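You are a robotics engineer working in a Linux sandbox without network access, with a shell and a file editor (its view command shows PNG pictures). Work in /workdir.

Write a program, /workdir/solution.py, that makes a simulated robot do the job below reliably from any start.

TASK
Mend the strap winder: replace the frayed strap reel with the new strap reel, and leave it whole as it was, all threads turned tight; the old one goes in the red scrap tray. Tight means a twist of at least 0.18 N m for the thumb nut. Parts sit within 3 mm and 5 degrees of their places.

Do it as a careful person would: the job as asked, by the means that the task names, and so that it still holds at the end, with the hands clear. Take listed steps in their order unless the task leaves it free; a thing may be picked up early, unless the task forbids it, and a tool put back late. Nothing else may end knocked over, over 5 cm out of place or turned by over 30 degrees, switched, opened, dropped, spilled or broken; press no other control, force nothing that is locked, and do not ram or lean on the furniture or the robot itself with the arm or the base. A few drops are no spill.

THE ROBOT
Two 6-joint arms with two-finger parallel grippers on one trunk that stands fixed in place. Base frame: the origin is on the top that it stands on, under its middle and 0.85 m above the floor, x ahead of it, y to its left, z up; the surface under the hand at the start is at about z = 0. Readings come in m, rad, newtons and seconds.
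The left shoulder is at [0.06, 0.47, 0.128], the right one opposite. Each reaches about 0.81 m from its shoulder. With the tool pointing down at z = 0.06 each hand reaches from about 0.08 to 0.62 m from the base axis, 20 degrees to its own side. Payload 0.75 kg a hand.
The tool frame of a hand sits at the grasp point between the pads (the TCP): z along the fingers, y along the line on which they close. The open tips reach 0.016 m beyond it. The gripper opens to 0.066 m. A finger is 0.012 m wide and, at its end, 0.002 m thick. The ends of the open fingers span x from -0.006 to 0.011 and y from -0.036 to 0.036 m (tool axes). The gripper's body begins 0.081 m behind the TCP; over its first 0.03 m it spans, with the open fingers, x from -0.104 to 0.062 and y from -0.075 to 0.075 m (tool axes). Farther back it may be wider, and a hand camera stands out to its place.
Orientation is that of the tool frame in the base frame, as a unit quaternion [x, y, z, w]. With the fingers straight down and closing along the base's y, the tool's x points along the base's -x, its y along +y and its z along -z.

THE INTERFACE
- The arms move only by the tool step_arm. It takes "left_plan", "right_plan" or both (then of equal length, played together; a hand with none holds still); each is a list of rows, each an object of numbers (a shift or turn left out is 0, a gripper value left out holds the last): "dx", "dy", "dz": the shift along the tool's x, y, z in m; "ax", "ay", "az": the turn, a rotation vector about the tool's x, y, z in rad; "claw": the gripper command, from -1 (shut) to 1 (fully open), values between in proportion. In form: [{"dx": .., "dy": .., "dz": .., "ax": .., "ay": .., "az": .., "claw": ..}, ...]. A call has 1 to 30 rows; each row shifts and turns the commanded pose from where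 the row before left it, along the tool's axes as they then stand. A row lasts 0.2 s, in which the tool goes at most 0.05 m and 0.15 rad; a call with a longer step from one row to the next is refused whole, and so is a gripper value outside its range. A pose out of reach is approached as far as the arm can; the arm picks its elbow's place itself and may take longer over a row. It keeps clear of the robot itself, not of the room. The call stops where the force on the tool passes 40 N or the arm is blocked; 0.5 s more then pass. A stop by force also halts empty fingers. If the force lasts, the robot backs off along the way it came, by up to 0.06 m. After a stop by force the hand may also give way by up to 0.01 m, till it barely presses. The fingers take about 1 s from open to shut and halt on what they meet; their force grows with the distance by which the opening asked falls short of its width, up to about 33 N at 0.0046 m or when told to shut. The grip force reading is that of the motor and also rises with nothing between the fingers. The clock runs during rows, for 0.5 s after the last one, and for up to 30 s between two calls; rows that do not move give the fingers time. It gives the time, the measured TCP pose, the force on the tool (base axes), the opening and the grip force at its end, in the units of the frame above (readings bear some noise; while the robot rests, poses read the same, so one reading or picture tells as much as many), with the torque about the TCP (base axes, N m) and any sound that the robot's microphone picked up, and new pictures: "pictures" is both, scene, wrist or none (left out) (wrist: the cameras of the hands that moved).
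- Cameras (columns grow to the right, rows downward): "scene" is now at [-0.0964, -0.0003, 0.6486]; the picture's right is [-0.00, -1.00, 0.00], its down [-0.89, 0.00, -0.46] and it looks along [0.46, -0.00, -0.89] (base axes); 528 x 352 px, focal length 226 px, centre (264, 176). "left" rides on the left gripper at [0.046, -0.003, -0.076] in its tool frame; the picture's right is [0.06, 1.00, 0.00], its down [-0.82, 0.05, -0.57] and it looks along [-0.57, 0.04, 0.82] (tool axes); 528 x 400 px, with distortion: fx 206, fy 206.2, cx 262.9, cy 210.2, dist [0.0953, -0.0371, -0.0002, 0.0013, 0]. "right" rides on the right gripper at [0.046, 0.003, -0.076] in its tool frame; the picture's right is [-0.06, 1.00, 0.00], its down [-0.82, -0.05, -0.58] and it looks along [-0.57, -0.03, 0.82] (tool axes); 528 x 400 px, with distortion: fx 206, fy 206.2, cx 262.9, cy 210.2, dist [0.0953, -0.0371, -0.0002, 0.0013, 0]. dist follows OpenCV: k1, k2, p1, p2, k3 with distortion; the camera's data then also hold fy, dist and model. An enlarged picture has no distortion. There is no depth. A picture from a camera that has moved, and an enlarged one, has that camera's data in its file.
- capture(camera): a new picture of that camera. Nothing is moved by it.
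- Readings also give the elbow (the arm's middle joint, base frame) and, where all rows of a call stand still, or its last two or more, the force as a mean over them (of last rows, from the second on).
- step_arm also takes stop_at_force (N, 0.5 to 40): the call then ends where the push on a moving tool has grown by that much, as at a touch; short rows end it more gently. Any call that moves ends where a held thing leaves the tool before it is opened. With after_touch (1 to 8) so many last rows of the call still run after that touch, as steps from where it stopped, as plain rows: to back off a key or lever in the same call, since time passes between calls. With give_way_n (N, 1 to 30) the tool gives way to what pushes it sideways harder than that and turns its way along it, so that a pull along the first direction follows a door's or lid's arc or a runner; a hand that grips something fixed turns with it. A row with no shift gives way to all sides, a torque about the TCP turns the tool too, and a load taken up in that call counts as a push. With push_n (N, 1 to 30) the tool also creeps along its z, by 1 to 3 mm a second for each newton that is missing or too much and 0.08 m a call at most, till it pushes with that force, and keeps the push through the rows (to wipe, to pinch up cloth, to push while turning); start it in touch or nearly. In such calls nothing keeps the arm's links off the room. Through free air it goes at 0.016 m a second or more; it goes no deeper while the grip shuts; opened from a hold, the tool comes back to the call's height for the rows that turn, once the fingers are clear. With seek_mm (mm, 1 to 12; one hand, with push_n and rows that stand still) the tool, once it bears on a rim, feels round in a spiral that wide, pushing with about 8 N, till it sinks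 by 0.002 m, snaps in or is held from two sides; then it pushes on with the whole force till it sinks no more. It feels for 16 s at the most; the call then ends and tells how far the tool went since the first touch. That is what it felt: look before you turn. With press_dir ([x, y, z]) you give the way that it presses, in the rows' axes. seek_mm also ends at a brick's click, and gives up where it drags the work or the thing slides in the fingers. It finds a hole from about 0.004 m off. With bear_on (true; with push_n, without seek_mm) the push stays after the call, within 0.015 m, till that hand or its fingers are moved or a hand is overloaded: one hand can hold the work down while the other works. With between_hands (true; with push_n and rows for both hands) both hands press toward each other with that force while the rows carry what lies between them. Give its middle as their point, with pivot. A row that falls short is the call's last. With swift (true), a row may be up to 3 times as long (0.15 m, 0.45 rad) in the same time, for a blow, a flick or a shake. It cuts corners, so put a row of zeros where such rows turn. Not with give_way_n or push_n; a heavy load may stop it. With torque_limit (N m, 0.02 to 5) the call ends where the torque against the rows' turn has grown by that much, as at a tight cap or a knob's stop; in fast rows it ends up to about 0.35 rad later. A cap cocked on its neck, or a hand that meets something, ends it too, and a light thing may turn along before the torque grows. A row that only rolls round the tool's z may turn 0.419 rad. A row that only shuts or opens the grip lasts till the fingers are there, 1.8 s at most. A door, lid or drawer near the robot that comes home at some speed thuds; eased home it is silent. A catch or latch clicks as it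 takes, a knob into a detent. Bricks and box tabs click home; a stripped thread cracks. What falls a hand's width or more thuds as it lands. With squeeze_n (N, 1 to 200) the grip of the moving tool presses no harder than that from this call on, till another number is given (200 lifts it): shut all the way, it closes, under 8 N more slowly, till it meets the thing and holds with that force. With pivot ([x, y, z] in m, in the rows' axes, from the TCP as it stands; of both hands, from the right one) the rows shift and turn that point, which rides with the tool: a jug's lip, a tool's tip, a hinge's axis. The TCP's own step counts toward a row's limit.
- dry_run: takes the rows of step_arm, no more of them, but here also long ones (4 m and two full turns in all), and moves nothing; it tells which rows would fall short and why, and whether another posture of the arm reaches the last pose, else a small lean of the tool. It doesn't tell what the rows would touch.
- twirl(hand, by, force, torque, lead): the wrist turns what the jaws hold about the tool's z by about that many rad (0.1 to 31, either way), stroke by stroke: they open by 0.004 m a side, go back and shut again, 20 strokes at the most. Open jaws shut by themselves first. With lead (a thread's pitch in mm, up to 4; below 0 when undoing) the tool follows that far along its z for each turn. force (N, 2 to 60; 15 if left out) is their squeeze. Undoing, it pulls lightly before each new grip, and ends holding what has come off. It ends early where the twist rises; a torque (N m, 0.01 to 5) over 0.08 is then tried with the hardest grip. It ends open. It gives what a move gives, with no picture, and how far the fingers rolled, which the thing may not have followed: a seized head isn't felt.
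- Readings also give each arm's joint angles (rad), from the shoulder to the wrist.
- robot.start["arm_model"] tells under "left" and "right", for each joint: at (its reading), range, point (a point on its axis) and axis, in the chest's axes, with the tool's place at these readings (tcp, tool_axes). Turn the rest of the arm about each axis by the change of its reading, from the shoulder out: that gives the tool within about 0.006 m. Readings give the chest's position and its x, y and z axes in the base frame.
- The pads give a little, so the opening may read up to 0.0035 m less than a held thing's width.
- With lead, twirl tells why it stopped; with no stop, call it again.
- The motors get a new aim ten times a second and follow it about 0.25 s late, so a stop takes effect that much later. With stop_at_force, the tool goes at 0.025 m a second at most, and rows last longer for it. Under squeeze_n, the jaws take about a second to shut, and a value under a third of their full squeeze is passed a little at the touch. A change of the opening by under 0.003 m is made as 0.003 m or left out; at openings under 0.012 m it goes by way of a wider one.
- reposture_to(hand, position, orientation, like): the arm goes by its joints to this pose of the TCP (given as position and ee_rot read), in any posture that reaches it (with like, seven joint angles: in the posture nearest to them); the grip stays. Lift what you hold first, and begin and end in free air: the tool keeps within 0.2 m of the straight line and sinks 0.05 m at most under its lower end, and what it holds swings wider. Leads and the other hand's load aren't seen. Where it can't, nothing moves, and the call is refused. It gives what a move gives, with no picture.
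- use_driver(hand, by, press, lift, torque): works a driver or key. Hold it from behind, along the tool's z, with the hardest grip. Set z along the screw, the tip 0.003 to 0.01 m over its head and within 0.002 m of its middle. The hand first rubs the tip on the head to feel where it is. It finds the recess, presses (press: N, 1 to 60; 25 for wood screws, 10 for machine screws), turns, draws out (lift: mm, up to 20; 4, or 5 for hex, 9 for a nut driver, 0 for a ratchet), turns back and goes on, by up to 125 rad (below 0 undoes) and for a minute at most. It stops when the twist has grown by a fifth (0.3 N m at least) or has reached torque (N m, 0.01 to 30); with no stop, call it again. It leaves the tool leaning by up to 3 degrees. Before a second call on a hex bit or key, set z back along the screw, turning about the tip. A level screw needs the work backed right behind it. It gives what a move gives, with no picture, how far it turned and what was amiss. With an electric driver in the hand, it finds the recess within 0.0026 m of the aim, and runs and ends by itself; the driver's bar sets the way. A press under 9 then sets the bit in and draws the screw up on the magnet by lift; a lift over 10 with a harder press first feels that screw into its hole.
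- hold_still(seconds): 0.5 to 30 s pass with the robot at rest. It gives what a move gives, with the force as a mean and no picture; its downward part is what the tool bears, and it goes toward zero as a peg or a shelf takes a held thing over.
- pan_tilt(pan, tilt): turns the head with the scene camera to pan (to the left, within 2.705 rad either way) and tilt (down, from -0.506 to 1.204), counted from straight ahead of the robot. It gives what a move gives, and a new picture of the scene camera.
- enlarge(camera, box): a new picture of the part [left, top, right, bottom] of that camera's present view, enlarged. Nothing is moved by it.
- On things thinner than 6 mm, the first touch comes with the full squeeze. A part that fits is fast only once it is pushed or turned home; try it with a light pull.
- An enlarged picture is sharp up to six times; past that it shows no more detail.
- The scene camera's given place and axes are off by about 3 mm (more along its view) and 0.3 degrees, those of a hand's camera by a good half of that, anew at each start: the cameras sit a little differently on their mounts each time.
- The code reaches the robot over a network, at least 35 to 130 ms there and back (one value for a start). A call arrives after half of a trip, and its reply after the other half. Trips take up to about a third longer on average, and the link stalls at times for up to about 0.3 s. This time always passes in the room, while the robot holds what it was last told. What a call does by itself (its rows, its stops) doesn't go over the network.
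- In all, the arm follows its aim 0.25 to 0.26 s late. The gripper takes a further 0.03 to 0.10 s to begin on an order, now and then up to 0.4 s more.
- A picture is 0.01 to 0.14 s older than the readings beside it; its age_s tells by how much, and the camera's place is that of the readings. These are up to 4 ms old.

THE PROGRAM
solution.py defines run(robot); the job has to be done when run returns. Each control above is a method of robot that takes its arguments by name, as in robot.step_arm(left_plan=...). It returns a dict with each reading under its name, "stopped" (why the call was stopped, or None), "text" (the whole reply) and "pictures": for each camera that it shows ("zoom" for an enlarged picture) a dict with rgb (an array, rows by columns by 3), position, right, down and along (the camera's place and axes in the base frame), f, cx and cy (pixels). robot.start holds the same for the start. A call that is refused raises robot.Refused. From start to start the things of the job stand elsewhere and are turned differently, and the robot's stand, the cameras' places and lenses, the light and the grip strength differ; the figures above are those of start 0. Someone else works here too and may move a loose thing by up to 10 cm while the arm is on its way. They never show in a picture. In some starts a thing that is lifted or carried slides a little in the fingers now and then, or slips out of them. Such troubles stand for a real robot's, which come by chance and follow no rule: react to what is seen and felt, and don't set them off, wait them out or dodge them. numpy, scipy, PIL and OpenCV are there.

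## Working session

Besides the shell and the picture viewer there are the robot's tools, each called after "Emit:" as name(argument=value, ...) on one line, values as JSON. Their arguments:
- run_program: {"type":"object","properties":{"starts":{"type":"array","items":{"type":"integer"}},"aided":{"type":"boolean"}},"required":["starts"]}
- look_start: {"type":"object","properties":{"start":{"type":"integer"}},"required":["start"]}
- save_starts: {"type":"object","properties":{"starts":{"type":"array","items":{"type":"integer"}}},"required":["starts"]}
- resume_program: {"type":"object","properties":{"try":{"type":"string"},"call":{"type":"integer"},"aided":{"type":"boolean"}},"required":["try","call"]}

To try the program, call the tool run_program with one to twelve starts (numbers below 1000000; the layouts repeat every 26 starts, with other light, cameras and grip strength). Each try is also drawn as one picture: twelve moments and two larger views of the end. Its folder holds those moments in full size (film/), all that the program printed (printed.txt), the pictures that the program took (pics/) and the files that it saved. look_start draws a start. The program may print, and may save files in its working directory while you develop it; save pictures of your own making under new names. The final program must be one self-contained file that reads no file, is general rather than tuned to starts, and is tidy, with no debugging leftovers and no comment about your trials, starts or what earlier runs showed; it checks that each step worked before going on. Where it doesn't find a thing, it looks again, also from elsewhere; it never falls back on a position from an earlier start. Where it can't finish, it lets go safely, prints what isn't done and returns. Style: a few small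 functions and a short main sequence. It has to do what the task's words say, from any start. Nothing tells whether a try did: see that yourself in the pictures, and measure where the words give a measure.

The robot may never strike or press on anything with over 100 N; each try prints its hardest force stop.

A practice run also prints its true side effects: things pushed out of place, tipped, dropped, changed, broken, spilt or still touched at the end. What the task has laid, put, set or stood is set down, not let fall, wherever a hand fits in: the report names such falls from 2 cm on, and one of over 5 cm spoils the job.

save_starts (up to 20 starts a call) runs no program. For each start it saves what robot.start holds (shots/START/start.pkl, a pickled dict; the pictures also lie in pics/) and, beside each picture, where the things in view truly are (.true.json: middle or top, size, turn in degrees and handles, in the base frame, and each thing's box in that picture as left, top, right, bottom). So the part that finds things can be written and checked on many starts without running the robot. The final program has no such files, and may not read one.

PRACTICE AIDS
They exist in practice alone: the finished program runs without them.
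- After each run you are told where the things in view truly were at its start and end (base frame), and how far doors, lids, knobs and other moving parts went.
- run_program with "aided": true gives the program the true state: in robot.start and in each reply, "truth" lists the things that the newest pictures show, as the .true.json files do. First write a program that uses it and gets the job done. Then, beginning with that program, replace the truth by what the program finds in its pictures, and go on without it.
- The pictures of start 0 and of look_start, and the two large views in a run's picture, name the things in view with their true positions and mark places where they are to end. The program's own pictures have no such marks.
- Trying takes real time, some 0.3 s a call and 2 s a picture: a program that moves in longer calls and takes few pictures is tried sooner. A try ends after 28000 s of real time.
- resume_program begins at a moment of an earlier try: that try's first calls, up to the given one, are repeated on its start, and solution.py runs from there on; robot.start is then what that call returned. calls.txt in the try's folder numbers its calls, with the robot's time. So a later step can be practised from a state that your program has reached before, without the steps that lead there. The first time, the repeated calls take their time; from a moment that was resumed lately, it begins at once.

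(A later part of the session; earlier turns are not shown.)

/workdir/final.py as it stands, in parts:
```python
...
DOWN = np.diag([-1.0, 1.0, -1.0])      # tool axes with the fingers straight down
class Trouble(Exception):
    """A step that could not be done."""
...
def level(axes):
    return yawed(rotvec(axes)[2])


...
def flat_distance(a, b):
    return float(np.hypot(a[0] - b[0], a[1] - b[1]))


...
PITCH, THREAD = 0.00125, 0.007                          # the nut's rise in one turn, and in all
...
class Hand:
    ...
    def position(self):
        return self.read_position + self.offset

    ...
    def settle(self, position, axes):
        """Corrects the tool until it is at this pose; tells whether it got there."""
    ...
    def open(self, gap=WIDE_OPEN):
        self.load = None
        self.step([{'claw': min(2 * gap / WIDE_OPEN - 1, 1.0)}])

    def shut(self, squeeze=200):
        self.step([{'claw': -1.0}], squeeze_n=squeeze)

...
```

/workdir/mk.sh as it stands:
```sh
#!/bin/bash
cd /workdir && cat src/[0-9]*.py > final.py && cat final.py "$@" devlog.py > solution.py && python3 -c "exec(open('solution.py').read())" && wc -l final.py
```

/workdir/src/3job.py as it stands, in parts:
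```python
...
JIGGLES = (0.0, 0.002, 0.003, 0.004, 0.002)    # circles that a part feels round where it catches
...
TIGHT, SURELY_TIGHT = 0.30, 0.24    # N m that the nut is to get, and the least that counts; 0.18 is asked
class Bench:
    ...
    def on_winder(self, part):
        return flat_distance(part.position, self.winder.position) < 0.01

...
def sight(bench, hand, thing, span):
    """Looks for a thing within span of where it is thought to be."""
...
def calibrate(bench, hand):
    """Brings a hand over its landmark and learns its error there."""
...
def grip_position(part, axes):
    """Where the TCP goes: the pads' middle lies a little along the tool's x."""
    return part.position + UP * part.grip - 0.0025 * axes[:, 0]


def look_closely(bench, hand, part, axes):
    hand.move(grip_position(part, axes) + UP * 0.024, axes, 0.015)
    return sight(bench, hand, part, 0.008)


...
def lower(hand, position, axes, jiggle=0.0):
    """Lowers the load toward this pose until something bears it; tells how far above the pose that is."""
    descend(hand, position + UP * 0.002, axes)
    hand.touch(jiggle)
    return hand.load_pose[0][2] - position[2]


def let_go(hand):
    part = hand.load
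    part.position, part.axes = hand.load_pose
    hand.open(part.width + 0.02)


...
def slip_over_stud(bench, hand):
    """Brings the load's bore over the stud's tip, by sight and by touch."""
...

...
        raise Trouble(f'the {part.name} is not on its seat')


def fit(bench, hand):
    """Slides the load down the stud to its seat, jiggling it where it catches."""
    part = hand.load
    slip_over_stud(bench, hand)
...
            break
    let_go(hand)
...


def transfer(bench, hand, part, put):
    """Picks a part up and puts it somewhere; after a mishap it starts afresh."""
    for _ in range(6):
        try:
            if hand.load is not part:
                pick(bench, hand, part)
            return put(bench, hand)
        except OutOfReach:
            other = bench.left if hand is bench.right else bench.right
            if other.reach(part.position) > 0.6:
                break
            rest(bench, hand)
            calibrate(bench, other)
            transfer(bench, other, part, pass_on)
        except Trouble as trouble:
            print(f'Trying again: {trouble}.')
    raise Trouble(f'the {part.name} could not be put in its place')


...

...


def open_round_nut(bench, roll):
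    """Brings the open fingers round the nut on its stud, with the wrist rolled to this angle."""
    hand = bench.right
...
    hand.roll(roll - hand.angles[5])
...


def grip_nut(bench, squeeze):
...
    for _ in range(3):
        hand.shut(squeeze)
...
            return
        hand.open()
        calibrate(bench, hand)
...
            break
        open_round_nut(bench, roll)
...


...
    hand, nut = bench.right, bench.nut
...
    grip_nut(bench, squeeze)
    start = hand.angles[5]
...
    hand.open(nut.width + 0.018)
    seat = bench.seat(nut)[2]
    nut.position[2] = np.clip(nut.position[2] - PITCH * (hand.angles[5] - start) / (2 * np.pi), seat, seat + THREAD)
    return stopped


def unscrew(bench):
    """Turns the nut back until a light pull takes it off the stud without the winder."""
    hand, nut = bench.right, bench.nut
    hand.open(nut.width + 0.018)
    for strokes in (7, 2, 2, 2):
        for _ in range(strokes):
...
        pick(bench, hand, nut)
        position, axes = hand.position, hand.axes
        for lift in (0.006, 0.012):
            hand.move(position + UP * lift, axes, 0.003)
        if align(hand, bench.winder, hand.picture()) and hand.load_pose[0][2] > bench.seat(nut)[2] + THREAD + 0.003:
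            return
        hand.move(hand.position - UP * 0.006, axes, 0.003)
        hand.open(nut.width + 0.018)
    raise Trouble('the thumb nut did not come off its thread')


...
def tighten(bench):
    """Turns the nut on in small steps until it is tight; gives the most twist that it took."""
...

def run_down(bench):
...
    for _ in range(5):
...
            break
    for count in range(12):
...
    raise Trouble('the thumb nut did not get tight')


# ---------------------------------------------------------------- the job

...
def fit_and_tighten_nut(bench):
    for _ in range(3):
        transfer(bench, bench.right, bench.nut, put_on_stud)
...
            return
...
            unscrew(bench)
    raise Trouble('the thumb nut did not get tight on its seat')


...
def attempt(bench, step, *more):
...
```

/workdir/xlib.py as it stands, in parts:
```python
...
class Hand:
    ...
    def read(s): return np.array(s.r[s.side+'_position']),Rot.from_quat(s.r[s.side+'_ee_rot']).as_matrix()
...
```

```bash
cd /workdir && for s in 7 17 9 12 24; do echo == $s; grep "roll 5.7" runs/020_start$s/trace.txt | cut -c1-140; grep -A0 "shut 0.03\|->" runs/020_start$s/trace.txt | tail -4 | cut -c1-120; done
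```

```text
== 7
  23   35.6     roll 5.723 went 5.707 Mz 0.03 at [ 357.2 -116.5   84. ] F [-0.6 -0.5 -0.4] gap 0.0507
  28   45.8     roll 5.702 went 5.683 Mz 0.06 at [ 358.4 -115.8   91.5] F [ 1.5  1.4 -0.9] gap 0.0505
  32   54.9     roll 5.7 went 5.677 Mz 0.06 at [ 358.7 -115.5   93.1] F [ 1.8  3.8 -1. ] gap 0.051
  36   63.9     roll 5.7 went 5.679 Mz 0.05 at [ 360.2 -114.5   94.7] F [1.8 2.6 0.8] gap 0.051
  42   75.2     roll 5.702 went 5.695 Mz 0.01 at [ 357.6 -117.3   96.4] F [1.4 0.8 1.1] gap 0.0503
  49   87.3     roll 5.709 went 5.686 Mz 0.06 at [ 357.8 -117.2   91.6] F [ 0.  -0.1  0.8] gap 0.0505
 218  349.1     roll 5.7 went 5.684 Mz 0.09 at [ 356.9 -116.5   94.2] F [ 2.3  2.4 -0.3] gap 0.0325
 223  362.5     roll 5.7 went 5.688 Mz 0.05 at [ 358.3 -116.4   94.3] F [ 1.9  0.3 -1.1] gap 0.0325
 227  373.6     roll 5.7 went 5.693 Mz 0.09 at [ 358.3 -115.5   94.7] F [2.7 1.  0.2] gap 0.0328
 234  388.7     roll 5.7 went 5.681 Mz 0.08 at [ 358.4 -115.3   88.9] F [ 2.1  0.3 -0.4] gap 0.033
 239  401.4     roll 5.7 went 5.688 Mz 0.08 at [ 356.4 -117.9   89.6] F [-0.2 -0.8 -2.5] gap 0.033
 243  413.3     roll 5.7 went 5.684 Mz 0.08 at [ 358.  -117.9   89.4] F [ 1.  -0.5  1. ] gap 0.0332
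 248  425.4     roll 5.7 went 4.217 Mz -0.16 at [ 353.1 -111.1   91.2] F [-1.6  1.2  0.6] gap 0.0307
--
 258  435.6       shut 0.0319 33.2 Mz 0.04 at [ 360.7 -114.6   84.7]
--
 261  438.4       -> 332.5
== 17
  20   33.8     roll 5.7 went 5.679 Mz 0.03 at [313.6 -62.8  88.7] F [-1.  -1.6  0.8] gap 0.05
  24   43.3     roll 5.707 went 5.693 Mz 0.03 at [313.9 -63.5  87.6] F [-0.4  1.  -0.1] gap 0.0503
  33   62.8     roll 5.7 went 5.681 Mz 0.02 at [316.3 -61.3  93.5] F [-1.3 -1.8 -0.8] gap 0.0507
  37   72.0     roll 5.7 went 5.688 Mz 0.01 at [316.9 -60.1  94.3] F [0.5 0.  0.4] gap 0.0508
  42   82.9     roll 5.705 went 5.688 Mz 0.06 at [315.4 -62.2  94.4] F [-0.4  0.5  0.1] gap 0.0508
 226  367.5     roll 5.7 went 5.678 Mz 0.07 at [313.8 -62.1  93.2] F [-0.1  0.   0. ] gap 0.0328
 231  379.8     roll 5.7 went 5.69 Mz 0.03 at [314.1 -63.1  95. ] F [ 0.1  1.1 -3.4] gap 0.0326
 236  391.6     roll 5.7 went 5.683 Mz 0.09 at [314.3 -61.7  95.7] F [ 0.  -0.4  0. ] gap 0.0328
 242  403.7     roll 5.7 went 5.69 Mz 0.04 at [313.6 -61.8  89.6] F [ 2.2  2.3 -0.8] gap 0.0326
 246  413.6     roll 5.7 went 5.69 Mz 0.04 at [313.6 -61.6  89.4] F [1.2 0.6 0. ] gap 0.0326
 250  424.6     roll 5.7 went 5.685 Mz 0.03 at [313.2 -62.3  89.1] F [ 1.4  0.3 -0.1] gap 0.0325
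 255  435.4     roll 5.7 went 4.03 Mz -0.17 at [309.2 -58.7  89.4] F [-3.4 -1.6  0.3] gap 0.0318
--
 265  444.9       shut 0.0328 31.7 Mz 0.08 at [317.8 -57.1  89.1]
--
 268  447.5       -> 317.5
== 9
  20   33.6     roll 5.721 went 5.702 Mz 0.05 at [366.4 -13.   87.4] F [ 2.   4.  -0.6] gap 0.0502
  24   42.6     roll 5.705 went 5.693 Mz 0.03 at [367.1 -14.2  89.2] F [-1.3 -2.  -1.7] gap 0.0502
  37   71.1     roll 5.705 went 5.695 Mz 0.05 at [369.8 -12.2  93.1] F [ 2.3  2.9 -0.2] gap 0.0508
 229  368.5     roll 5.7 went 5.688 Mz 0.05 at [365.8 -13.3  97.3] F [-0.1  0.4 -4. ] gap 0.0326
 235  381.9     roll 5.7 went 5.682 Mz 0.09 at [368.  -12.2  93.7] F [1.7 1.5 6.4] gap 0.0326
 239  392.0     roll 5.7 went 5.686 Mz 0.05 at [368.  -10.7  93.1] F [-1.  -3.3 -0.8] gap 0.033
 248  406.6     roll 5.7 went 5.688 Mz 0.09 at [367.5 -10.2  95.3] F [1.4 0.9 0.4] gap 0.0333
 253  418.3     roll 5.7 went 5.682 Mz 0.06 at [367.8 -12.6  87. ] F [1.6 5.1 1.7] gap 0.0333
 259  430.8     roll 5.7 went 5.684 Mz 0.09 at [367.2 -12.2  89. ] F [-1.1 -3.9  0.8] gap 0.0333
 263  440.2     roll 5.7 went 3.81 Mz -0.24 at [361.8 -11.3  89.4] F [-5.4 -3.7  3. ] gap 0.032
--
 272  448.8       shut 0.033 24.8 Mz 0.05 at [372.3  -7.   89. ]
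--
 275  451.4       -> 310.0
== 12
  23   41.1     roll 5.7 went 5.677 Mz 0.04 at [363.1 -10.2  92.9] F [ 0.2 -0.9 -0.8] gap 0.0502
  30   52.7     roll 5.733 went 5.717 Mz 0.04 at [365.4  -9.   93.8] F [1.3 2.7 0.7] gap 0.0506
  34   61.5     roll 5.702 went 5.692 Mz 0.03 at [365.7  -8.6  95.3] F [1.6 2.2 0.5] gap 0.0506
  43   80.3     roll 5.7 went 5.686 Mz 0.08 at [362.9 -11.2  96.4] F [-0.5 -1.6 -1.1] gap 0.0509
 212  335.9     roll 5.7 went 5.692 Mz 0.06 at [365.   -8.5  99.1] F [ 0.2 -0.2  0. ] gap 0.0333
 218  348.6     roll 5.7 went 5.681 Mz 0.08 at [363.3 -11.2  93.7] F [0.  0.5 0. ] gap 0.0333
 225  361.3     roll 5.7 went 5.686 Mz 0.07 at [363.4 -10.7  91.7] F [ 4.   4.9 -0.3] gap 0.0333
 229  372.2     roll 5.7 went 5.68 Mz 0.06 at [363.4 -12.1  92. ] F [ 1.4  1.  -3.2] gap 0.0333
 233  381.9     roll 5.7 went 5.692 Mz 0.04 at [363.6 -11.   92.3] F [2.  3.4 0.1] gap 0.0333
 239  393.8     roll 5.7 went 5.684 Mz 0.06 at [364.3  -8.6  87.9] F [-2.6 -4.7  0.4] gap 0.0333
 244  405.1     roll 5.7 went 4.738 Mz -0.21 at [359.9  -3.5  90.4] F [0.9 3.  0.3] gap 0.032
--
 254  415.3       shut 0.0323 31.4 Mz 0.02 at [369.2  -3.6  89.9]
--
 260  420.2       -> 327.5
== 24
  19   31.0     roll 5.705 went 5.688 Mz 0.05 at [317.  -71.6  86.3] F [-1.1  0.   1. ] gap 0.051
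  23   40.0     roll 5.709 went 5.697 Mz 0.06 at [317.  -71.2  85.7] F [0.8 0.6 2.1] gap 0.0502
  30   52.1     roll 5.707 went 5.686 Mz 0.04 at [319.4 -69.   92.1] F [ 0.2  1.3 -0.1] gap 0.0504
  35   62.5     roll 5.702 went 5.681 Mz 0.03 at [318.8 -70.1  92.8] F [0.7 1.7 0.9] gap 0.0508
  39   71.5     roll 5.702 went 5.685 Mz 0.02 at [318.6 -70.5  93.1] F [ 0.4 -1.3  0.2] gap 0.0508
  43   80.5     roll 5.7 went 5.684 Mz 0.05 at [318.9 -69.8  93.6] F [-0.2  0.4  0.8] gap 0.0508
 212  338.8     roll 5.7 went 5.688 Mz 0.04 at [318.4 -70.8 100.2] F [-0.2  0.1 -1. ] gap 0.0334
 218  352.1     roll 5.7 went 5.684 Mz 0.09 at [316.6 -72.8  94.3] F [ 0.3  1.6 -2.3] gap 0.0331
 225  365.3     roll 5.7 went 5.695 Mz 0.06 at [318.2 -71.3  94.4] F [0.5 0.2 0.2] gap 0.0334
 234  382.2     roll 5.7 went 5.682 Mz 0.09 at [318.  -70.9  95. ] F [1.3 0.5 0.4] gap 0.0334
 241  396.4     roll 5.7 went 5.685 Mz 0.09 at [318.  -71.3  90.1] F [2.5 4.6 0.7] gap 0.0324
 246  409.2     roll 5.7 went 5.697 Mz 0.06 at [317.7 -72.1  89.3] F [0.9 0.6 0.8] gap 0.0325
 250  420.4     roll 5.7 went 5.691 Mz 0.05 at [318.1 -71.4  89.3] F [ 1.6  3.7 -0.5] gap 0.0324
 254  430.4     roll 5.7 went 3.67 Mz -0.18 at [317.5 -70.6  89.6] F [-0.7  0.3  0.1] gap 0.0326
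--
 263  438.9       shut 0.0324 33.1 Mz 0.0 at [321.6 -66.5  90.6]
--
 269  444.4       -> 305.0
```

```bash
cd /workdir && python3 - <<'E'
import re
p='src/3job.py'; s=open(p).read()
a=s.index("def open_round_nut"); b=s.index("def unscrew")
s=s[:a]+'''def centre_on_nut(bench):
    axes = level(bench.right.axes @ DOWN) @ DOWN
    bench.right.settle(grip_position(bench.nut, axes), axes)


def open_round_nut(bench, roll):
    """Brings the open fingers round the nut on its stud, with the wrist rolled to this angle."""
    hand = bench.right
    if flat_distance(hand.position, bench.nut.position) > 0.006:
        centre_on_nut(bench)
    hand.roll(roll - hand.angles[5])
    centre_on_nut(bench)


def grip_nut(bench, squeeze):
    hand, nut, roll = bench.right, bench.nut, bench.right.angles[5]
    for _ in range(3):
        hand.shut(squeeze)
        if abs(hand.gap - nut.width) < 0.003:
            return
        hand.open()
        calibrate(bench, hand)
        if not (sight(bench, hand, nut, 0.012) and bench.on_winder(nut)):
            break
        open_round_nut(bench, roll)
    raise Trouble('the thumb nut could not be gripped on its stud')


def stroke(bench, angle, squeeze, **options):
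    """One stroke of the wrist, below 0 undoing; the nut is followed along its thread. Tells whether it was stopped."""
    hand, nut = bench.right, bench.nut
    open_round_nut(bench, -angle / 2)
    grip_nut(bench, squeeze)
    start = hand.angles[5]
    hand.roll(angle, **options)
    stopped = bool(hand.stopped)
    hand.open(nut.width + 0.018)
    seat = bench.seat(nut)[2]
    nut.position[2] = np.clip(nut.position[2] - PITCH * (hand.angles[5] - start) / (2 * np.pi), seat, seat + THREAD)
    return stopped


'''+s[b:]
s=s.replace("stroke(bench, -1, 200)","stroke(bench, -STROKE, 200)")
s=s.replace("ROLL = 2.85                     # rad that the wrist rolls either way in a stroke","STROKE = 5.7                    # rad that the wrist rolls in a full stroke")
a=s.index("def run_down"); b=s.index("# ---------------------------------------------------------------- the job")
s=s[:a]+'''def run_down(bench):
    """Spins the nut most of the way down with a light grip, then turns it slowly until it bears, then tight."""
    for _ in range(5):
        if stroke(bench, STROKE, 10, torque_limit=0.12):
            break
    for count in range(12):
        bears = stroke(bench, STROKE / 2, 200, pace=0.1, torque_limit=0.12)
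        if (bears or count > 4) and tighten(bench) > SURELY_TIGHT:
            return confirm_seated(bench, bench.right, bench.nut)
    raise Trouble('the thumb nut did not get tight')


'''+s[b:]
a=s.index("def is_seated"); b=s.index("def transfer")
s=s[:a]+'''def confirm_seated(bench, hand, part):
    seen = look_closely(bench, hand, part, bench.winder.axes @ DOWN)
    if not (seen and bench.on_winder(part) and part.position[2] < bench.seat(part)[2] + 0.0025):
        raise Trouble(f'the {part.name} is not on its seat')


def fit(bench, hand):
    """Slides the load down the stud to its seat, jiggling it where it catches."""
    part = hand.load
    slip_over_stud(bench, hand)
    for jiggle in JIGGLES * 2:
        if lower(hand, bench.seat(part), bench.winder.axes, jiggle) < 0.002:
            break
    let_go(hand)
    confirm_seated(bench, hand, part)


'''+s[b:]
s=s.replace('''        if run_down(bench):
            return
        unscrew(bench)
''','''        if attempt(bench, run_down):
            return
        if sight(bench, bench.right, bench.nut, 0.012) and bench.on_winder(bench.nut):
            unscrew(bench)
''')
open(p,'w').write(s)
E
sed -i 's/ is_seated/ confirm_seated/' devlog.py; ./mk.sh
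```

```text
982 final.py
```

Emit:
run_program(starts=[29,30,31,32,34,36,37,39], aided=true)

```text
start 29: the program ran to its end; ended at 288 s after 219 calls; force stops 0; side effects: none; picture: runs/021_start29/film.png
truly, at the start (base frame, m): new strap reel middle [0.333, -0.198, 0.027], turned -43.0 degrees; winder cover middle [0.363, -0.03, 0.056], turned -90.0 degrees; thumb nut middle [0.363, -0.011, 0.076], turned -90.0 degrees; red scrap tray top [0.395, 0.17, 0.013], turned -90.0 degrees; stain spray trigger middle [0.503, 0.153, 0.183], turned to -0.0 degrees (shut 0.0, open 18.0); scrap tray middle [0.395, 0.17, 0.02], turned -90.0 degrees; winder case middle [0.363, -0.03, 0.045], turned -90.0 degrees; winder board middle [0.333, -0.03, 0.012], turned -90.0 degrees; stain spray middle [0.535, 0.158, 0.118], turned -170.0 degrees; rechargeable battery middle [0.498, -0.16, 0.025], turned -90.0 degrees; rechargeable battery middle [0.498, -0.22, 0.025], turned -90.0 degrees; rechargeable battery middle [0.51, -0.13, 0.025], turned -90.0 degrees; rechargeable battery middle [0.51, -0.19, 0.025], turned -90.0 degrees; grater drum middle [0.38, -0.43, 0.135], turned to 0.0 degrees (shut 0.0, open 360.0); soap flaker crank middle [0.293, -0.43, 0.098], turned to 0.0 degrees (shut 0.0, open 360.0); sprayer pump handle middle [0.63, 0.02, 0.241], slid to 0.0 (shut 0.0, open 0.09)
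truly, at the end (base frame, m): new strap reel middle [0.333, -0.198, 0.027], turned -43.0 degrees; winder cover middle [0.363, -0.03, 0.066], turned -90.0 degrees; thumb nut middle [0.247, -0.115, 0.018], turned 35.0 degrees; frayed strap reel middle [0.363, -0.012, 0.031], turned -90.0 degrees; red scrap tray top [0.395, 0.17, 0.013], turned -90.0 degrees; soap flaker crank middle [0.293, -0.43, 0.098], turned to 0.0 degrees (shut 0.0, open 360.0); grater drum middle [0.38, -0.43, 0.135], turned to 0.0 degrees (shut 0.0, open 360.0); flake drawer middle [0.371, -0.43, 0.027], slid to 0.0 (shut 0.0, open 0.08); scrubbing brush middle [0.27, 0.57, 0.019], turned -70.0 degrees; strap winder leaflet middle [0.474, 0.478, 0.133], turned -90.0 degrees; scrap tray middle [0.395, 0.17, 0.02], turned -90.0 degrees; stain spray trigger middle [0.503, 0.153, 0.183], turned to -0.0 degrees (shut 0.0, open 18.0); rechargeable battery middle [0.498, -0.22, 0.025], turned -90.0 degrees; rechargeable battery middle [0.51, -0.19, 0.025], turned -90.0 degrees; rechargeable battery middle [0.498, -0.16, 0.025], turned -90.0 degrees; winder case middle [0.363, -0.031, 0.045], turned -90.0 degrees
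truly, parts that move: stain spray trigger turns from 0 (shut) to 18 (open) degrees: -0 at the start, -0 to -0 on the way, -0 at the end; grater drum turns from 0 (shut) to 360 (open) degrees: 0 at the start, 0 to 0 on the way, 0 at the end; soap flaker crank turns from 0 (shut) to 360 (open) degrees: 0 at the start, 0 to 0 on the way, 0 at the end; sprayer pump handle slides from 0 (shut) to 90 (open) mm: 0 at the start, 0 to 0 on the way, 0 at the end; sprayer trigger button slides from 0 (shut) to 4 (open) mm: -0 at the start, -0 to -0 on the way, -0 at the end; flake drawer slides from 0 (shut) to 80 (open) mm: 0 at the start, 0 to 0 on the way, 0 at the end
Trying again: the cover slipped out of the fingers.
Trying again: the cover was not found.
Trying again: the cover was not found.
Trying again: the cover could not be gripped.
Trying again: the cover could not be gripped.
Trying again: the cover could not be gripped.
Stopped: the cover could not be put in its place.
Not done: take off cover, scrap old reel, fit new reel, fit cover, fit and tighten nut

start 30: the program ran to its end; ended at 454 s after 276 calls; force stops 0; side effects: none; picture: runs/021_start30/film.png
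truly, at the start (base frame, m): new strap reel middle [0.365, -0.188, 0.027], turned -130.0 degrees; winder cover middle [0.363, -0.03, 0.056], turned -90.0 degrees; thumb nut middle [0.363, -0.011, 0.076], turned -90.0 degrees; red scrap tray top [0.395, 0.17, 0.013], turned -90.0 degrees; stain spray trigger middle [0.503, 0.153, 0.183], turned to -0.0 degrees (shut 0.0, open 18.0); scrap tray middle [0.395, 0.17, 0.02], turned -90.0 degrees; winder case middle [0.363, -0.03, 0.045], turned -90.0 degrees; winder board middle [0.333, -0.03, 0.012], turned -90.0 degrees; stain spray middle [0.535, 0.158, 0.118], turned -170.0 degrees; rechargeable battery middle [0.498, -0.16, 0.025], turned -90.0 degrees; rechargeable battery middle [0.51, -0.13, 0.025], turned -90.0 degrees; rechargeable battery middle [0.498, -0.22, 0.025], turned -90.0 degrees; rechargeable battery middle [0.51, -0.19, 0.025], turned -90.0 degrees; grater drum middle [0.38, -0.43, 0.135], turned to 0.0 degrees (shut 0.0, open 360.0); sprayer trigger button middle [0.63, -0.038, 0.21], slid to -0.0 (shut 0.0, open 0.004); soap flaker crank middle [0.293, -0.43, 0.098], turned to 0.0 degrees (shut 0.0, open 360.0)
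truly, at the end (base frame, m): new strap reel middle [0.363, -0.01, 0.031], turned -130.0 degrees; winder cover middle [0.363, -0.03, 0.056], turned -91.0 degrees; thumb nut middle [0.363, -0.011, 0.076], turned 21.0 degrees; frayed strap reel middle [0.396, 0.17, 0.031], turned -90.0 degrees; red scrap tray top [0.395, 0.17, 0.013], turned -90.0 degrees; soap flaker crank middle [0.293, -0.43, 0.098], turned to 0.0 degrees (shut 0.0, open 360.0); grater drum middle [0.38, -0.43, 0.135], turned to 0.0 degrees (shut 0.0, open 360.0); flake drawer middle [0.371, -0.43, 0.027], slid to 0.0 (shut 0.0, open 0.08); scrubbing brush middle [0.27, 0.57, 0.019], turned -70.0 degrees; strap winder leaflet middle [0.474, 0.478, 0.133], turned -90.0 degrees; scrap tray middle [0.395, 0.17, 0.02], turned -90.0 degrees; stain spray trigger middle [0.503, 0.153, 0.183], turned to -0.0 degrees (shut 0.0, open 18.0); rechargeable battery middle [0.498, -0.22, 0.025], turned -90.0 degrees; rechargeable battery middle [0.51, -0.19, 0.025], turned -90.0 degrees; rechargeable battery middle [0.498, -0.16, 0.025], turned -90.0 degrees; winder case middle [0.363, -0.03, 0.045], turned -91.0 degrees
truly, parts that move: stain spray trigger turns from 0 (shut) to 18 (open) degrees: -0 at the start, -0 to -0 on the way, -0 at the end; grater drum turns from 0 (shut) to 360 (open) degrees: 0 at the start, 0 to 0 on the way, 0 at the end; sprayer trigger button slides from 0 (shut) to 4 (open) mm: -0 at the start, -0 to -0 on the way, -0 at the end; soap flaker crank turns from 0 (shut) to 360 (open) degrees: 0 at the start, 0 to 0 on the way, 0 at the end; flake drawer slides from 0 (shut) to 80 (open) mm: 0 at the start, 0 to 0 on the way, 0 at the end; sprayer pump handle slides from 0 (shut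) to 90 (open) mm: 0 at the start, 0 to 0 on the way, 0 at the end; first charger contact slides from 0 (shut) to 4 (open) mm: -0 at the start, -0 to -0 on the way, -0 at the end; charger lid turns from 0 (shut) to 100 (open) degrees: -0 at the start, -0 to -0 on the way, -0 at the end
The winder is mended.

start 31: the program ran to its end; ended at 218 s after 145 calls; force stops 0; side effects: none; picture: runs/021_start31/film.png
truly, at the start (base frame, m): new strap reel middle [0.342, -0.277, 0.027], turned 136.0 degrees; winder cover middle [0.363, -0.03, 0.056], turned -90.0 degrees; thumb nut middle [0.363, -0.011, 0.076], turned -90.0 degrees; red scrap tray top [0.395, 0.17, 0.013], turned -90.0 degrees; stain spray trigger middle [0.503, 0.153, 0.183], turned to -0.0 degrees (shut 0.0, open 18.0); grater drum middle [0.38, -0.43, 0.135], turned to 0.0 degrees (shut 0.0, open 360.0); rechargeable battery middle [0.498, -0.22, 0.025], turned -90.0 degrees; rechargeable battery middle [0.498, -0.16, 0.025], turned -90.0 degrees; rechargeable battery middle [0.51, -0.19, 0.025], turned -90.0 degrees; rechargeable battery middle [0.51, -0.13, 0.025], turned -90.0 degrees; soap flaker crank middle [0.293, -0.43, 0.098], turned to 0.0 degrees (shut 0.0, open 360.0); scrap tray middle [0.395, 0.17, 0.02], turned -90.0 degrees; winder case middle [0.363, -0.03, 0.045], turned -90.0 degrees; stain spray middle [0.535, 0.158, 0.118], turned -170.0 degrees; winder board middle [0.333, -0.03, 0.012], turned -90.0 degrees; sprayer pump handle middle [0.63, 0.02, 0.241], slid to 0.0 (shut 0.0, open 0.09)
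truly, at the end (base frame, m): new strap reel middle [0.342, -0.277, 0.027], turned 136.0 degrees; winder cover middle [0.362, -0.032, 0.056], turned -90.0 degrees; thumb nut middle [0.427, -0.182, 0.018], turned 45.0 degrees; red scrap tray top [0.395, 0.17, 0.013], turned -90.0 degrees; soap flaker crank middle [0.293, -0.43, 0.098], turned to 0.0 degrees (shut 0.0, open 360.0); grater drum middle [0.38, -0.43, 0.135], turned to 0.0 degrees (shut 0.0, open 360.0); flake drawer middle [0.371, -0.43, 0.027], slid to 0.0 (shut 0.0, open 0.08); scrubbing brush middle [0.27, 0.57, 0.019], turned -70.0 degrees; strap winder leaflet middle [0.474, 0.478, 0.133], turned -90.0 degrees; scrap tray middle [0.395, 0.17, 0.02], turned -90.0 degrees; stain spray trigger middle [0.503, 0.153, 0.183], turned to -0.0 degrees (shut 0.0, open 18.0); rechargeable battery middle [0.498, -0.22, 0.025], turned -90.0 degrees; rechargeable battery middle [0.51, -0.19, 0.025], turned -90.0 degrees; stain spray middle [0.535, 0.158, 0.118], turned -170.0 degrees; rechargeable battery middle [0.498, -0.16, 0.025], turned -90.0 degrees; winder case middle [0.362, -0.031, 0.045], turned -90.0 degrees
truly, parts that move: stain spray trigger turns from 0 (shut) to 18 (open) degrees: -0 at the start, -0 to -0 on the way, -0 at the end; grater drum turns from 0 (shut) to 360 (open) degrees: 0 at the start, 0 to 0 on the way, 0 at the end; soap flaker crank turns from 0 (shut) to 360 (open) degrees: 0 at the start, 0 to 0 on the way, 0 at the end; sprayer pump handle slides from 0 (shut) to 90 (open) mm: 0 at the start, 0 to 0 on the way, 0 at the end; flake drawer slides from 0 (shut) to 80 (open) mm: 0 at the start, 0 to 0 on the way, 0 at the end; sprayer trigger button slides from 0 (shut) to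 4 (open) mm: -0 at the start, -0 to -0 on the way, -0 at the end; charger lid turns from 0 (shut) to 100 (open) degrees: -0 at the start, -0 to -0 on the way, -0 at the end
Trying again: the cover slipped out of the fingers.
Trying again: the cover was not found.
Trying again: the cover was not found.
Trying again: the cover was not found.
Trying again: the cover was not found.
Trying again: the cover was not found.
Stopped: the cover could not be put in its place.
Not done: take off cover, scrap old reel, fit new reel, fit cover, fit and tighten nut

start 32: the program ran to its end; ended at 434 s after 262 calls; force stops 0; side effects: none; picture: runs/021_start32/film.png
truly, at the start (base frame, m): new strap reel middle [0.344, -0.271, 0.027], turned 76.0 degrees; winder cover middle [0.363, -0.03, 0.056], turned -90.0 degrees; thumb nut middle [0.363, -0.011, 0.076], turned -90.0 degrees; red scrap tray top [0.395, 0.17, 0.013], turned -90.0 degrees; stain spray trigger middle [0.503, 0.153, 0.183], turned to -0.0 degrees (shut 0.0, open 18.0); scrap tray middle [0.395, 0.17, 0.02], turned -90.0 degrees; stain spray middle [0.535, 0.158, 0.118], turned -170.0 degrees; winder case middle [0.363, -0.03, 0.045], turned -90.0 degrees; winder board middle [0.333, -0.03, 0.012], turned -90.0 degrees; sprayer pump handle middle [0.63, 0.02, 0.241], slid to 0.0 (shut 0.0, open 0.09); grater drum middle [0.38, -0.43, 0.135], turned to 0.0 degrees (shut 0.0, open 360.0); rechargeable battery middle [0.498, -0.16, 0.025], turned -90.0 degrees; rechargeable battery middle [0.498, -0.22, 0.025], turned -90.0 degrees; soap flaker crank middle [0.293, -0.43, 0.098], turned to 0.0 degrees (shut 0.0, open 360.0); rechargeable battery middle [0.51, -0.19, 0.025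], turned -90.0 degrees; rechargeable battery middle [0.51, -0.13, 0.025], turned -90.0 degrees
truly, at the end (base frame, m): new strap reel middle [0.362, -0.012, 0.031], turned 75.0 degrees; winder cover middle [0.362, -0.029, 0.056], turned -90.0 degrees; thumb nut middle [0.362, -0.011, 0.076], turned 20.0 degrees; frayed strap reel middle [0.397, 0.17, 0.031], turned -90.0 degrees; red scrap tray top [0.395, 0.17, 0.013], turned -90.0 degrees; soap flaker crank middle [0.293, -0.43, 0.098], turned to 0.0 degrees (shut 0.0, open 360.0); grater drum middle [0.38, -0.43, 0.135], turned to 0.0 degrees (shut 0.0, open 360.0); flake drawer middle [0.371, -0.43, 0.027], slid to 0.0 (shut 0.0, open 0.08); scrubbing brush middle [0.27, 0.57, 0.019], turned -70.0 degrees; strap winder leaflet middle [0.474, 0.478, 0.133], turned -90.0 degrees; scrap tray middle [0.395, 0.17, 0.02], turned -90.0 degrees; stain spray trigger middle [0.503, 0.153, 0.183], turned to -0.0 degrees (shut 0.0, open 18.0); rechargeable battery middle [0.498, -0.22, 0.025], turned -90.0 degrees; rechargeable battery middle [0.51, -0.19, 0.025], turned -90.0 degrees; stain spray middle [0.535, 0.158, 0.118], turned -170.0 degrees; rechargeable battery middle [0.498, -0.16, 0.025], turned -90.0 degrees
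truly, parts that move: stain spray trigger turns from 0 (shut) to 18 (open) degrees: -0 at the start, -0 to -0 on the way, -0 at the end; sprayer pump handle slides from 0 (shut) to 90 (open) mm: 0 at the start, 0 to 0 on the way, 0 at the end; grater drum turns from 0 (shut) to 360 (open) degrees: 0 at the start, 0 to 0 on the way, 0 at the end; soap flaker crank turns from 0 (shut) to 360 (open) degrees: 0 at the start, 0 to 0 on the way, 0 at the end; sprayer trigger button slides from 0 (shut) to 4 (open) mm: -0 at the start, -0 to -0 on the way, -0 at the end; flake drawer slides from 0 (shut) to 80 (open) mm: 0 at the start, 0 to 0 on the way, 0 at the end; charger lid turns from 0 (shut) to 100 (open) degrees: -0 at the start, -0 to -0 on the way, -0 at the end; first charger contact slides from 0 (shut) to 4 (open) mm: -0 at the start, -0 to -0 on the way, -0 at the end
The winder is mended.

start 34: the program ran to its end; ended at 464 s after 287 calls; force stops 0; side effects: none; picture: runs/021_start34/film.png
truly, at the start (base frame, m): new strap reel middle [0.413, -0.237, 0.027], turned -4.0 degrees; winder cover middle [0.363, -0.08, 0.056], turned -90.0 degrees; thumb nut middle [0.363, -0.061, 0.076], turned -90.0 degrees; red scrap tray top [0.395, 0.12, 0.013], turned -90.0 degrees; stain spray trigger middle [0.503, 0.103, 0.183], turned to -0.0 degrees (shut 0.0, open 18.0); scrap tray middle [0.395, 0.12, 0.02], turned -90.0 degrees; stain spray middle [0.535, 0.108, 0.118], turned -170.0 degrees; winder case middle [0.363, -0.08, 0.045], turned -90.0 degrees; winder board middle [0.333, -0.08, 0.012], turned -90.0 degrees; rechargeable battery middle [0.498, -0.21, 0.025], turned -90.0 degrees; rechargeable battery middle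 [0.498, -0.27, 0.025], turned -90.0 degrees; rechargeable battery middle [0.51, -0.24, 0.025], turned -90.0 degrees; rechargeable battery middle [0.51, -0.18, 0.025], turned -90.0 degrees; soap flaker crank middle [0.293, -0.48, 0.098], turned to 0.0 degrees (shut 0.0, open 360.0); sprayer pump handle middle [0.63, -0.03, 0.241], slid to 0.0 (shut 0.0, open 0.09); sprayer trigger button middle [0.63, -0.088, 0.21], slid to -0.0 (shut 0.0, open 0.004)
truly, at the end (base frame, m): new strap reel middle [0.362, -0.06, 0.031], turned -4.0 degrees; winder cover middle [0.363, -0.079, 0.056], turned -89.0 degrees; thumb nut middle [0.363, -0.061, 0.076], turned 28.0 degrees; frayed strap reel middle [0.396, 0.119, 0.031], turned -90.0 degrees; red scrap tray top [0.395, 0.12, 0.013], turned -90.0 degrees; soap flaker crank middle [0.293, -0.48, 0.098], turned to 0.0 degrees (shut 0.0, open 360.0); scrubbing brush middle [0.27, 0.52, 0.019], turned -70.0 degrees; flake drawer middle [0.371, -0.48, 0.027], slid to 0.0 (shut 0.0, open 0.08); strap winder leaflet middle [0.474, 0.428, 0.133], turned -90.0 degrees; scrap tray middle [0.395, 0.12, 0.02], turned -90.0 degrees; rechargeable battery middle [0.498, -0.27, 0.025], turned -90.0 degrees; winder case middle [0.363, -0.08, 0.045], turned -89.0 degrees; winder board middle [0.333, -0.08, 0.012], turned -90.0 degrees; stain spray trigger middle [0.503, 0.103, 0.183], turned to -0.0 degrees (shut 0.0, open 18.0); water pitcher middle [0.286, 0.69, 0.085], turned -125.0 degrees; rechargeable battery middle [0.51, -0.24, 0.025], turned -90.0 degrees
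truly, parts that move: stain spray trigger turns from 0 (shut) to 18 (open) degrees: -0 at the start, -0 to -0 on the way, -0 at the end; soap flaker crank turns from 0 (shut) to 360 (open) degrees: 0 at the start, 0 to 0 on the way, 0 at the end; sprayer pump handle slides from 0 (shut) to 90 (open) mm: 0 at the start, 0 to 0 on the way, 0 at the end; sprayer trigger button slides from 0 (shut) to 4 (open) mm: -0 at the start, -0 to -0 on the way, -0 at the end; flake drawer slides from 0 (shut) to 80 (open) mm: 0 at the start, 0 to 0 on the way, 0 at the end; charger lid turns from 0 (shut) to 100 (open) degrees: -0 at the start, -0 to -0 on the way, -0 at the end; fourth charger contact slides from 0 (shut) to 4 (open) mm: -0 at the start, -0 to -0 on the way, -0 at the end; first charger contact slides from 0 (shut) to 4 (open) mm: -0 at the start, -0 to -0 on the way, -0 at the end
The winder is mended.

start 36: the program ran to its end; ended at 357 s after 243 calls; force stops 0; side effects: none; picture: runs/021_start36/film.png
truly, at the start (base frame, m): new strap reel middle [0.417, -0.234, 0.027], turned 111.0 degrees; winder cover middle [0.363, -0.03, 0.056], turned -90.0 degrees; thumb nut middle [0.363, -0.011, 0.076], turned -90.0 degrees; red scrap tray top [0.395, 0.17, 0.013], turned -90.0 degrees; stain spray trigger middle [0.503, 0.153, 0.183], turned to -0.0 degrees (shut 0.0, open 18.0); scrap tray middle [0.395, 0.17, 0.02], turned -90.0 degrees; winder case middle [0.363, -0.03, 0.045], turned -90.0 degrees; stain spray middle [0.535, 0.158, 0.118], turned -170.0 degrees; winder board middle [0.333, -0.03, 0.012], turned -90.0 degrees; sprayer pump handle middle [0.63, 0.02, 0.241], slid to 0.0 (shut 0.0, open 0.09); grater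 drum middle [0.38, -0.43, 0.135], turned to 0.0 degrees (shut 0.0, open 360.0); rechargeable battery middle [0.498, -0.16, 0.025], turned -90.0 degrees; soap flaker crank middle [0.293, -0.43, 0.098], turned to 0.0 degrees (shut 0.0, open 360.0); rechargeable battery middle [0.498, -0.22, 0.025], turned -90.0 degrees; rechargeable battery middle [0.51, -0.19, 0.025], turned -90.0 degrees; rechargeable battery middle [0.51, -0.13, 0.025], turned -90.0 degrees
truly, at the end (base frame, m): new strap reel middle [0.417, -0.234, 0.027], turned 111.0 degrees; winder cover middle [0.362, -0.031, 0.056], turned -89.0 degrees; thumb nut middle [0.332, -0.184, 0.018], turned 55.0 degrees; red scrap tray top [0.395, 0.17, 0.013], turned -90.0 degrees; soap flaker crank middle [0.293, -0.43, 0.098], turned to 0.0 degrees (shut 0.0, open 360.0); grater drum middle [0.38, -0.43, 0.135], turned to 0.0 degrees (shut 0.0, open 360.0); flake drawer middle [0.371, -0.43, 0.027], slid to 0.0 (shut 0.0, open 0.08); scrubbing brush middle [0.27, 0.57, 0.019], turned -70.0 degrees; strap winder leaflet middle [0.474, 0.478, 0.133], turned -90.0 degrees; scrap tray middle [0.395, 0.17, 0.02], turned -90.0 degrees; stain spray trigger middle [0.503, 0.153, 0.183], turned to -0.0 degrees (shut 0.0, open 18.0); rechargeable battery middle [0.498, -0.22, 0.025], turned -90.0 degrees; rechargeable battery middle [0.51, -0.19, 0.025], turned -90.0 degrees; rechargeable battery middle [0.498, -0.16, 0.025], turned -90.0 degrees; stain spray middle [0.535, 0.158, 0.118], turned -170.0 degrees; winder case middle [0.363, -0.031, 0.045], turned -89.0 degrees
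truly, parts that move: stain spray trigger turns from 0 (shut) to 18 (open) degrees: -0 at the start, -0 to -0 on the way, -0 at the end; sprayer pump handle slides from 0 (shut) to 90 (open) mm: 0 at the start, 0 to 0 on the way, 0 at the end; grater drum turns from 0 (shut) to 360 (open) degrees: 0 at the start, 0 to 0 on the way, 0 at the end; soap flaker crank turns from 0 (shut) to 360 (open) degrees: 0 at the start, 0 to 0 on the way, 0 at the end; sprayer trigger button slides from 0 (shut) to 4 (open) mm: -0 at the start, -0 to -0 on the way, -0 at the end; flake drawer slides from 0 (shut) to 80 (open) mm: 0 at the start, 0 to 0 on the way, 0 at the end; charger lid turns from 0 (shut) to 100 (open) degrees: -0 at the start, -0 to -0 on the way, -0 at the end
Trying again: the cover slipped out of the fingers.
Trying again: the cover was not found.
Trying again: the cover could not be gripped.
Trying again: the cover was not found.
Trying again: the cover was not found.
Trying again: the cover was not found.
Stopped: the cover could not be put in its place.
Not done: take off cover, scrap old reel, fit new reel, fit cover, fit and tighten nut

start 37: the program ran to its end; ended at 1714 s after 1228 calls; force stops 0; side effects: none; picture: runs/021_start37/film.png
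truly, at the start (base frame, m): new strap reel middle [0.352, -0.299, 0.027], turned -165.0 degrees; winder cover middle [0.363, -0.03, 0.056], turned -90.0 degrees; thumb nut middle [0.363, -0.011, 0.076], turned -90.0 degrees; red scrap tray top [0.395, 0.17, 0.013], turned -90.0 degrees; stain spray trigger middle [0.503, 0.153, 0.183], turned to -0.0 degrees (shut 0.0, open 18.0); winder case middle [0.363, -0.03, 0.045], turned -90.0 degrees; scrap tray middle [0.395, 0.17, 0.02], turned -90.0 degrees; winder board middle [0.333, -0.03, 0.012], turned -90.0 degrees; stain spray middle [0.535, 0.158, 0.118], turned -170.0 degrees; soap flaker crank middle [0.293, -0.43, 0.098], turned to 0.0 degrees (shut 0.0, open 360.0); sprayer pump handle middle [0.63, 0.02, 0.241], slid to 0.0 (shut 0.0, open 0.09); sprayer trigger button middle [0.63, -0.038, 0.21], slid to -0.0 (shut 0.0, open 0.004); rechargeable battery middle [0.498, -0.22, 0.025], turned -90.0 degrees; rechargeable battery middle [0.498, -0.16, 0.025], turned -90.0 degrees; rechargeable battery middle [0.51, -0.19, 0.025], turned -90.0 degrees; pressure sprayer middle [0.63, 0.013, 0.105], turned 90.0 degrees
truly, at the end (base frame, m): winder cover middle [0.362, -0.03, 0.056], turned -90.0 degrees; thumb nut middle [0.368, -0.011, 0.084], turned 17.0 degrees; frayed strap reel middle [0.394, 0.169, 0.031], turned -90.0 degrees; red scrap tray top [0.394, 0.169, 0.013], turned -90.0 degrees; soap flaker crank middle [0.293, -0.43, 0.098], turned to 0.0 degrees (shut 0.0, open 360.0); grater drum middle [0.38, -0.43, 0.135], turned to 0.0 degrees (shut 0.0, open 360.0); flake drawer middle [0.371, -0.43, 0.027], slid to 0.0 (shut 0.0, open 0.08); scrubbing brush middle [0.27, 0.57, 0.019], turned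 -70.0 degrees; strap winder leaflet middle [0.474, 0.478, 0.133], turned -90.0 degrees; scrap tray middle [0.394, 0.169, 0.02], turned -90.0 degrees; stain spray trigger middle [0.503, 0.153, 0.183], turned to -0.0 degrees (shut 0.0, open 18.0); rechargeable battery middle [0.498, -0.22, 0.025], turned -90.0 degrees; rechargeable battery middle [0.51, -0.19, 0.025], turned -90.0 degrees; rechargeable battery middle [0.498, -0.16, 0.025], turned -90.0 degrees; winder case middle [0.362, -0.031, 0.045], turned -90.0 degrees; winder board middle [0.332, -0.031, 0.012], turned -90.0 degrees
truly, parts that move: stain spray trigger turns from 0 (shut) to 18 (open) degrees: -0 at the start, -0 to -0 on the way, -0 at the end; soap flaker crank turns from 0 (shut) to 360 (open) degrees: 0 at the start, 0 to 0 on the way, 0 at the end; sprayer pump handle slides from 0 (shut) to 90 (open) mm: 0 at the start, 0 to 0 on the way, 0 at the end; sprayer trigger button slides from 0 (shut) to 4 (open) mm: -0 at the start, -0 to -0 on the way, -0 at the end; flake drawer slides from 0 (shut) to 80 (open) mm: 0 at the start, 0 to 0 on the way, 0 at the end; charger lid turns from 0 (shut) to 100 (open) degrees: -0 at the start, -0 to -0 on the way, -0 at the end; first charger contact slides from 0 (shut) to 4 (open) mm: -0 at the start, -0 to -0 on the way, -0 at the end; fourth charger contact slides from 0 (shut) to 4 (open) mm: -0 at the start, -0 to -0 on the way, -0 at the end
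Trying again: the frayed reel slipped out of the fingers.
Trying again: the cover slipped out of the fingers.
Stopped: the thumb nut did not get tight.
Stopped: the thumb nut could not be gripped on its stud.
Stopped: the thumb nut could not be gripped.
Not done: fit and tighten nut

start 39: the program ran to its end; ended at 477 s after 268 calls; force stops 0; side effects: none; picture: runs/021_start39/film.png
truly, at the start (base frame, m): new strap reel middle [0.338, -0.281, 0.027], turned -37.0 degrees; winder cover middle [0.363, -0.03, 0.056], turned -90.0 degrees; thumb nut middle [0.363, -0.011, 0.076], turned -90.0 degrees; red scrap tray top [0.395, 0.17, 0.013], turned -90.0 degrees; stain spray trigger middle [0.503, 0.153, 0.183], turned to -0.0 degrees (shut 0.0, open 18.0); scrap tray middle [0.395, 0.17, 0.02], turned -90.0 degrees; stain spray middle [0.535, 0.158, 0.118], turned -170.0 degrees; winder case middle [0.363, -0.03, 0.045], turned -90.0 degrees; winder board middle [0.333, -0.03, 0.012], turned -90.0 degrees; sprayer pump handle middle [0.63, 0.02, 0.241], slid to 0.0 (shut 0.0, open 0.09); sprayer trigger button middle [0.63, -0.038, 0.21], slid to -0.0 (shut 0.0, open 0.004); pressure sprayer middle [0.63, 0.013, 0.105], turned 90.0 degrees; rechargeable battery middle [0.498, -0.16, 0.025], turned -90.0 degrees; rechargeable battery middle [0.51, -0.13, 0.025], turned -90.0 degrees; rechargeable battery middle [0.498, -0.22, 0.025], turned -90.0 degrees; rechargeable battery middle [0.51, -0.19, 0.025], turned -90.0 degrees
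truly, at the end (base frame, m): new strap reel middle [0.362, -0.012, 0.031], turned -128.0 degrees; winder cover middle [0.362, -0.032, 0.056], turned -90.0 degrees; thumb nut middle [0.362, -0.012, 0.076], turned -25.0 degrees; frayed strap reel middle [0.396, 0.169, 0.031], turned -90.0 degrees; red scrap tray top [0.395, 0.17, 0.013], turned -90.0 degrees; soap flaker crank middle [0.293, -0.43, 0.098], turned to 0.0 degrees (shut 0.0, open 360.0); grater drum middle [0.38, -0.43, 0.135], turned to 0.0 degrees (shut 0.0, open 360.0); flake drawer middle [0.371, -0.43, 0.027], slid to 0.0 (shut 0.0, open 0.08); scrubbing brush middle [0.27, 0.57, 0.019], turned -70.0 degrees; strap winder leaflet middle [0.474, 0.478, 0.133], turned -90.0 degrees; scrap tray middle [0.395, 0.17, 0.02], turned -90.0 degrees; stain spray trigger middle [0.503, 0.153, 0.183], turned to -0.0 degrees (shut 0.0, open 18.0); rechargeable battery middle [0.498, -0.22, 0.025], turned -90.0 degrees; rechargeable battery middle [0.51, -0.19, 0.025], turned -90.0 degrees; rechargeable battery middle [0.498, -0.16, 0.025], turned -90.0 degrees; winder case middle [0.362, -0.031, 0.045], turned -90.0 degrees
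truly, parts that move: stain spray trigger turns from 0 (shut) to 18 (open) degrees: -0 at the start, -0 to -0 on the way, -0 at the end; sprayer pump handle slides from 0 (shut) to 90 (open) mm: 0 at the start, 0 to 0 on the way, 0 at the end; sprayer trigger button slides from 0 (shut) to 4 (open) mm: -0 at the start, -0 to -0 on the way, -0 at the end; soap flaker crank turns from 0 (shut) to 360 (open) degrees: 0 at the start, 0 to 0 on the way, 0 at the end; flake drawer slides from 0 (shut) to 80 (open) mm: 0 at the start, 0 to 0 on the way, 0 at the end; charger lid turns from 0 (shut) to 100 (open) degrees: -0 at the start, -0 to -0 on the way, -0 at the end; first charger contact slides from 0 (shut) to 4 (open) mm: -0 at the start, -0 to -0 on the way, -0 at the end; fourth charger contact slides from 0 (shut) to 4 (open) mm: -0 at the start, -0 to -0 on the way, -0 at the end
The winder is mended.
```

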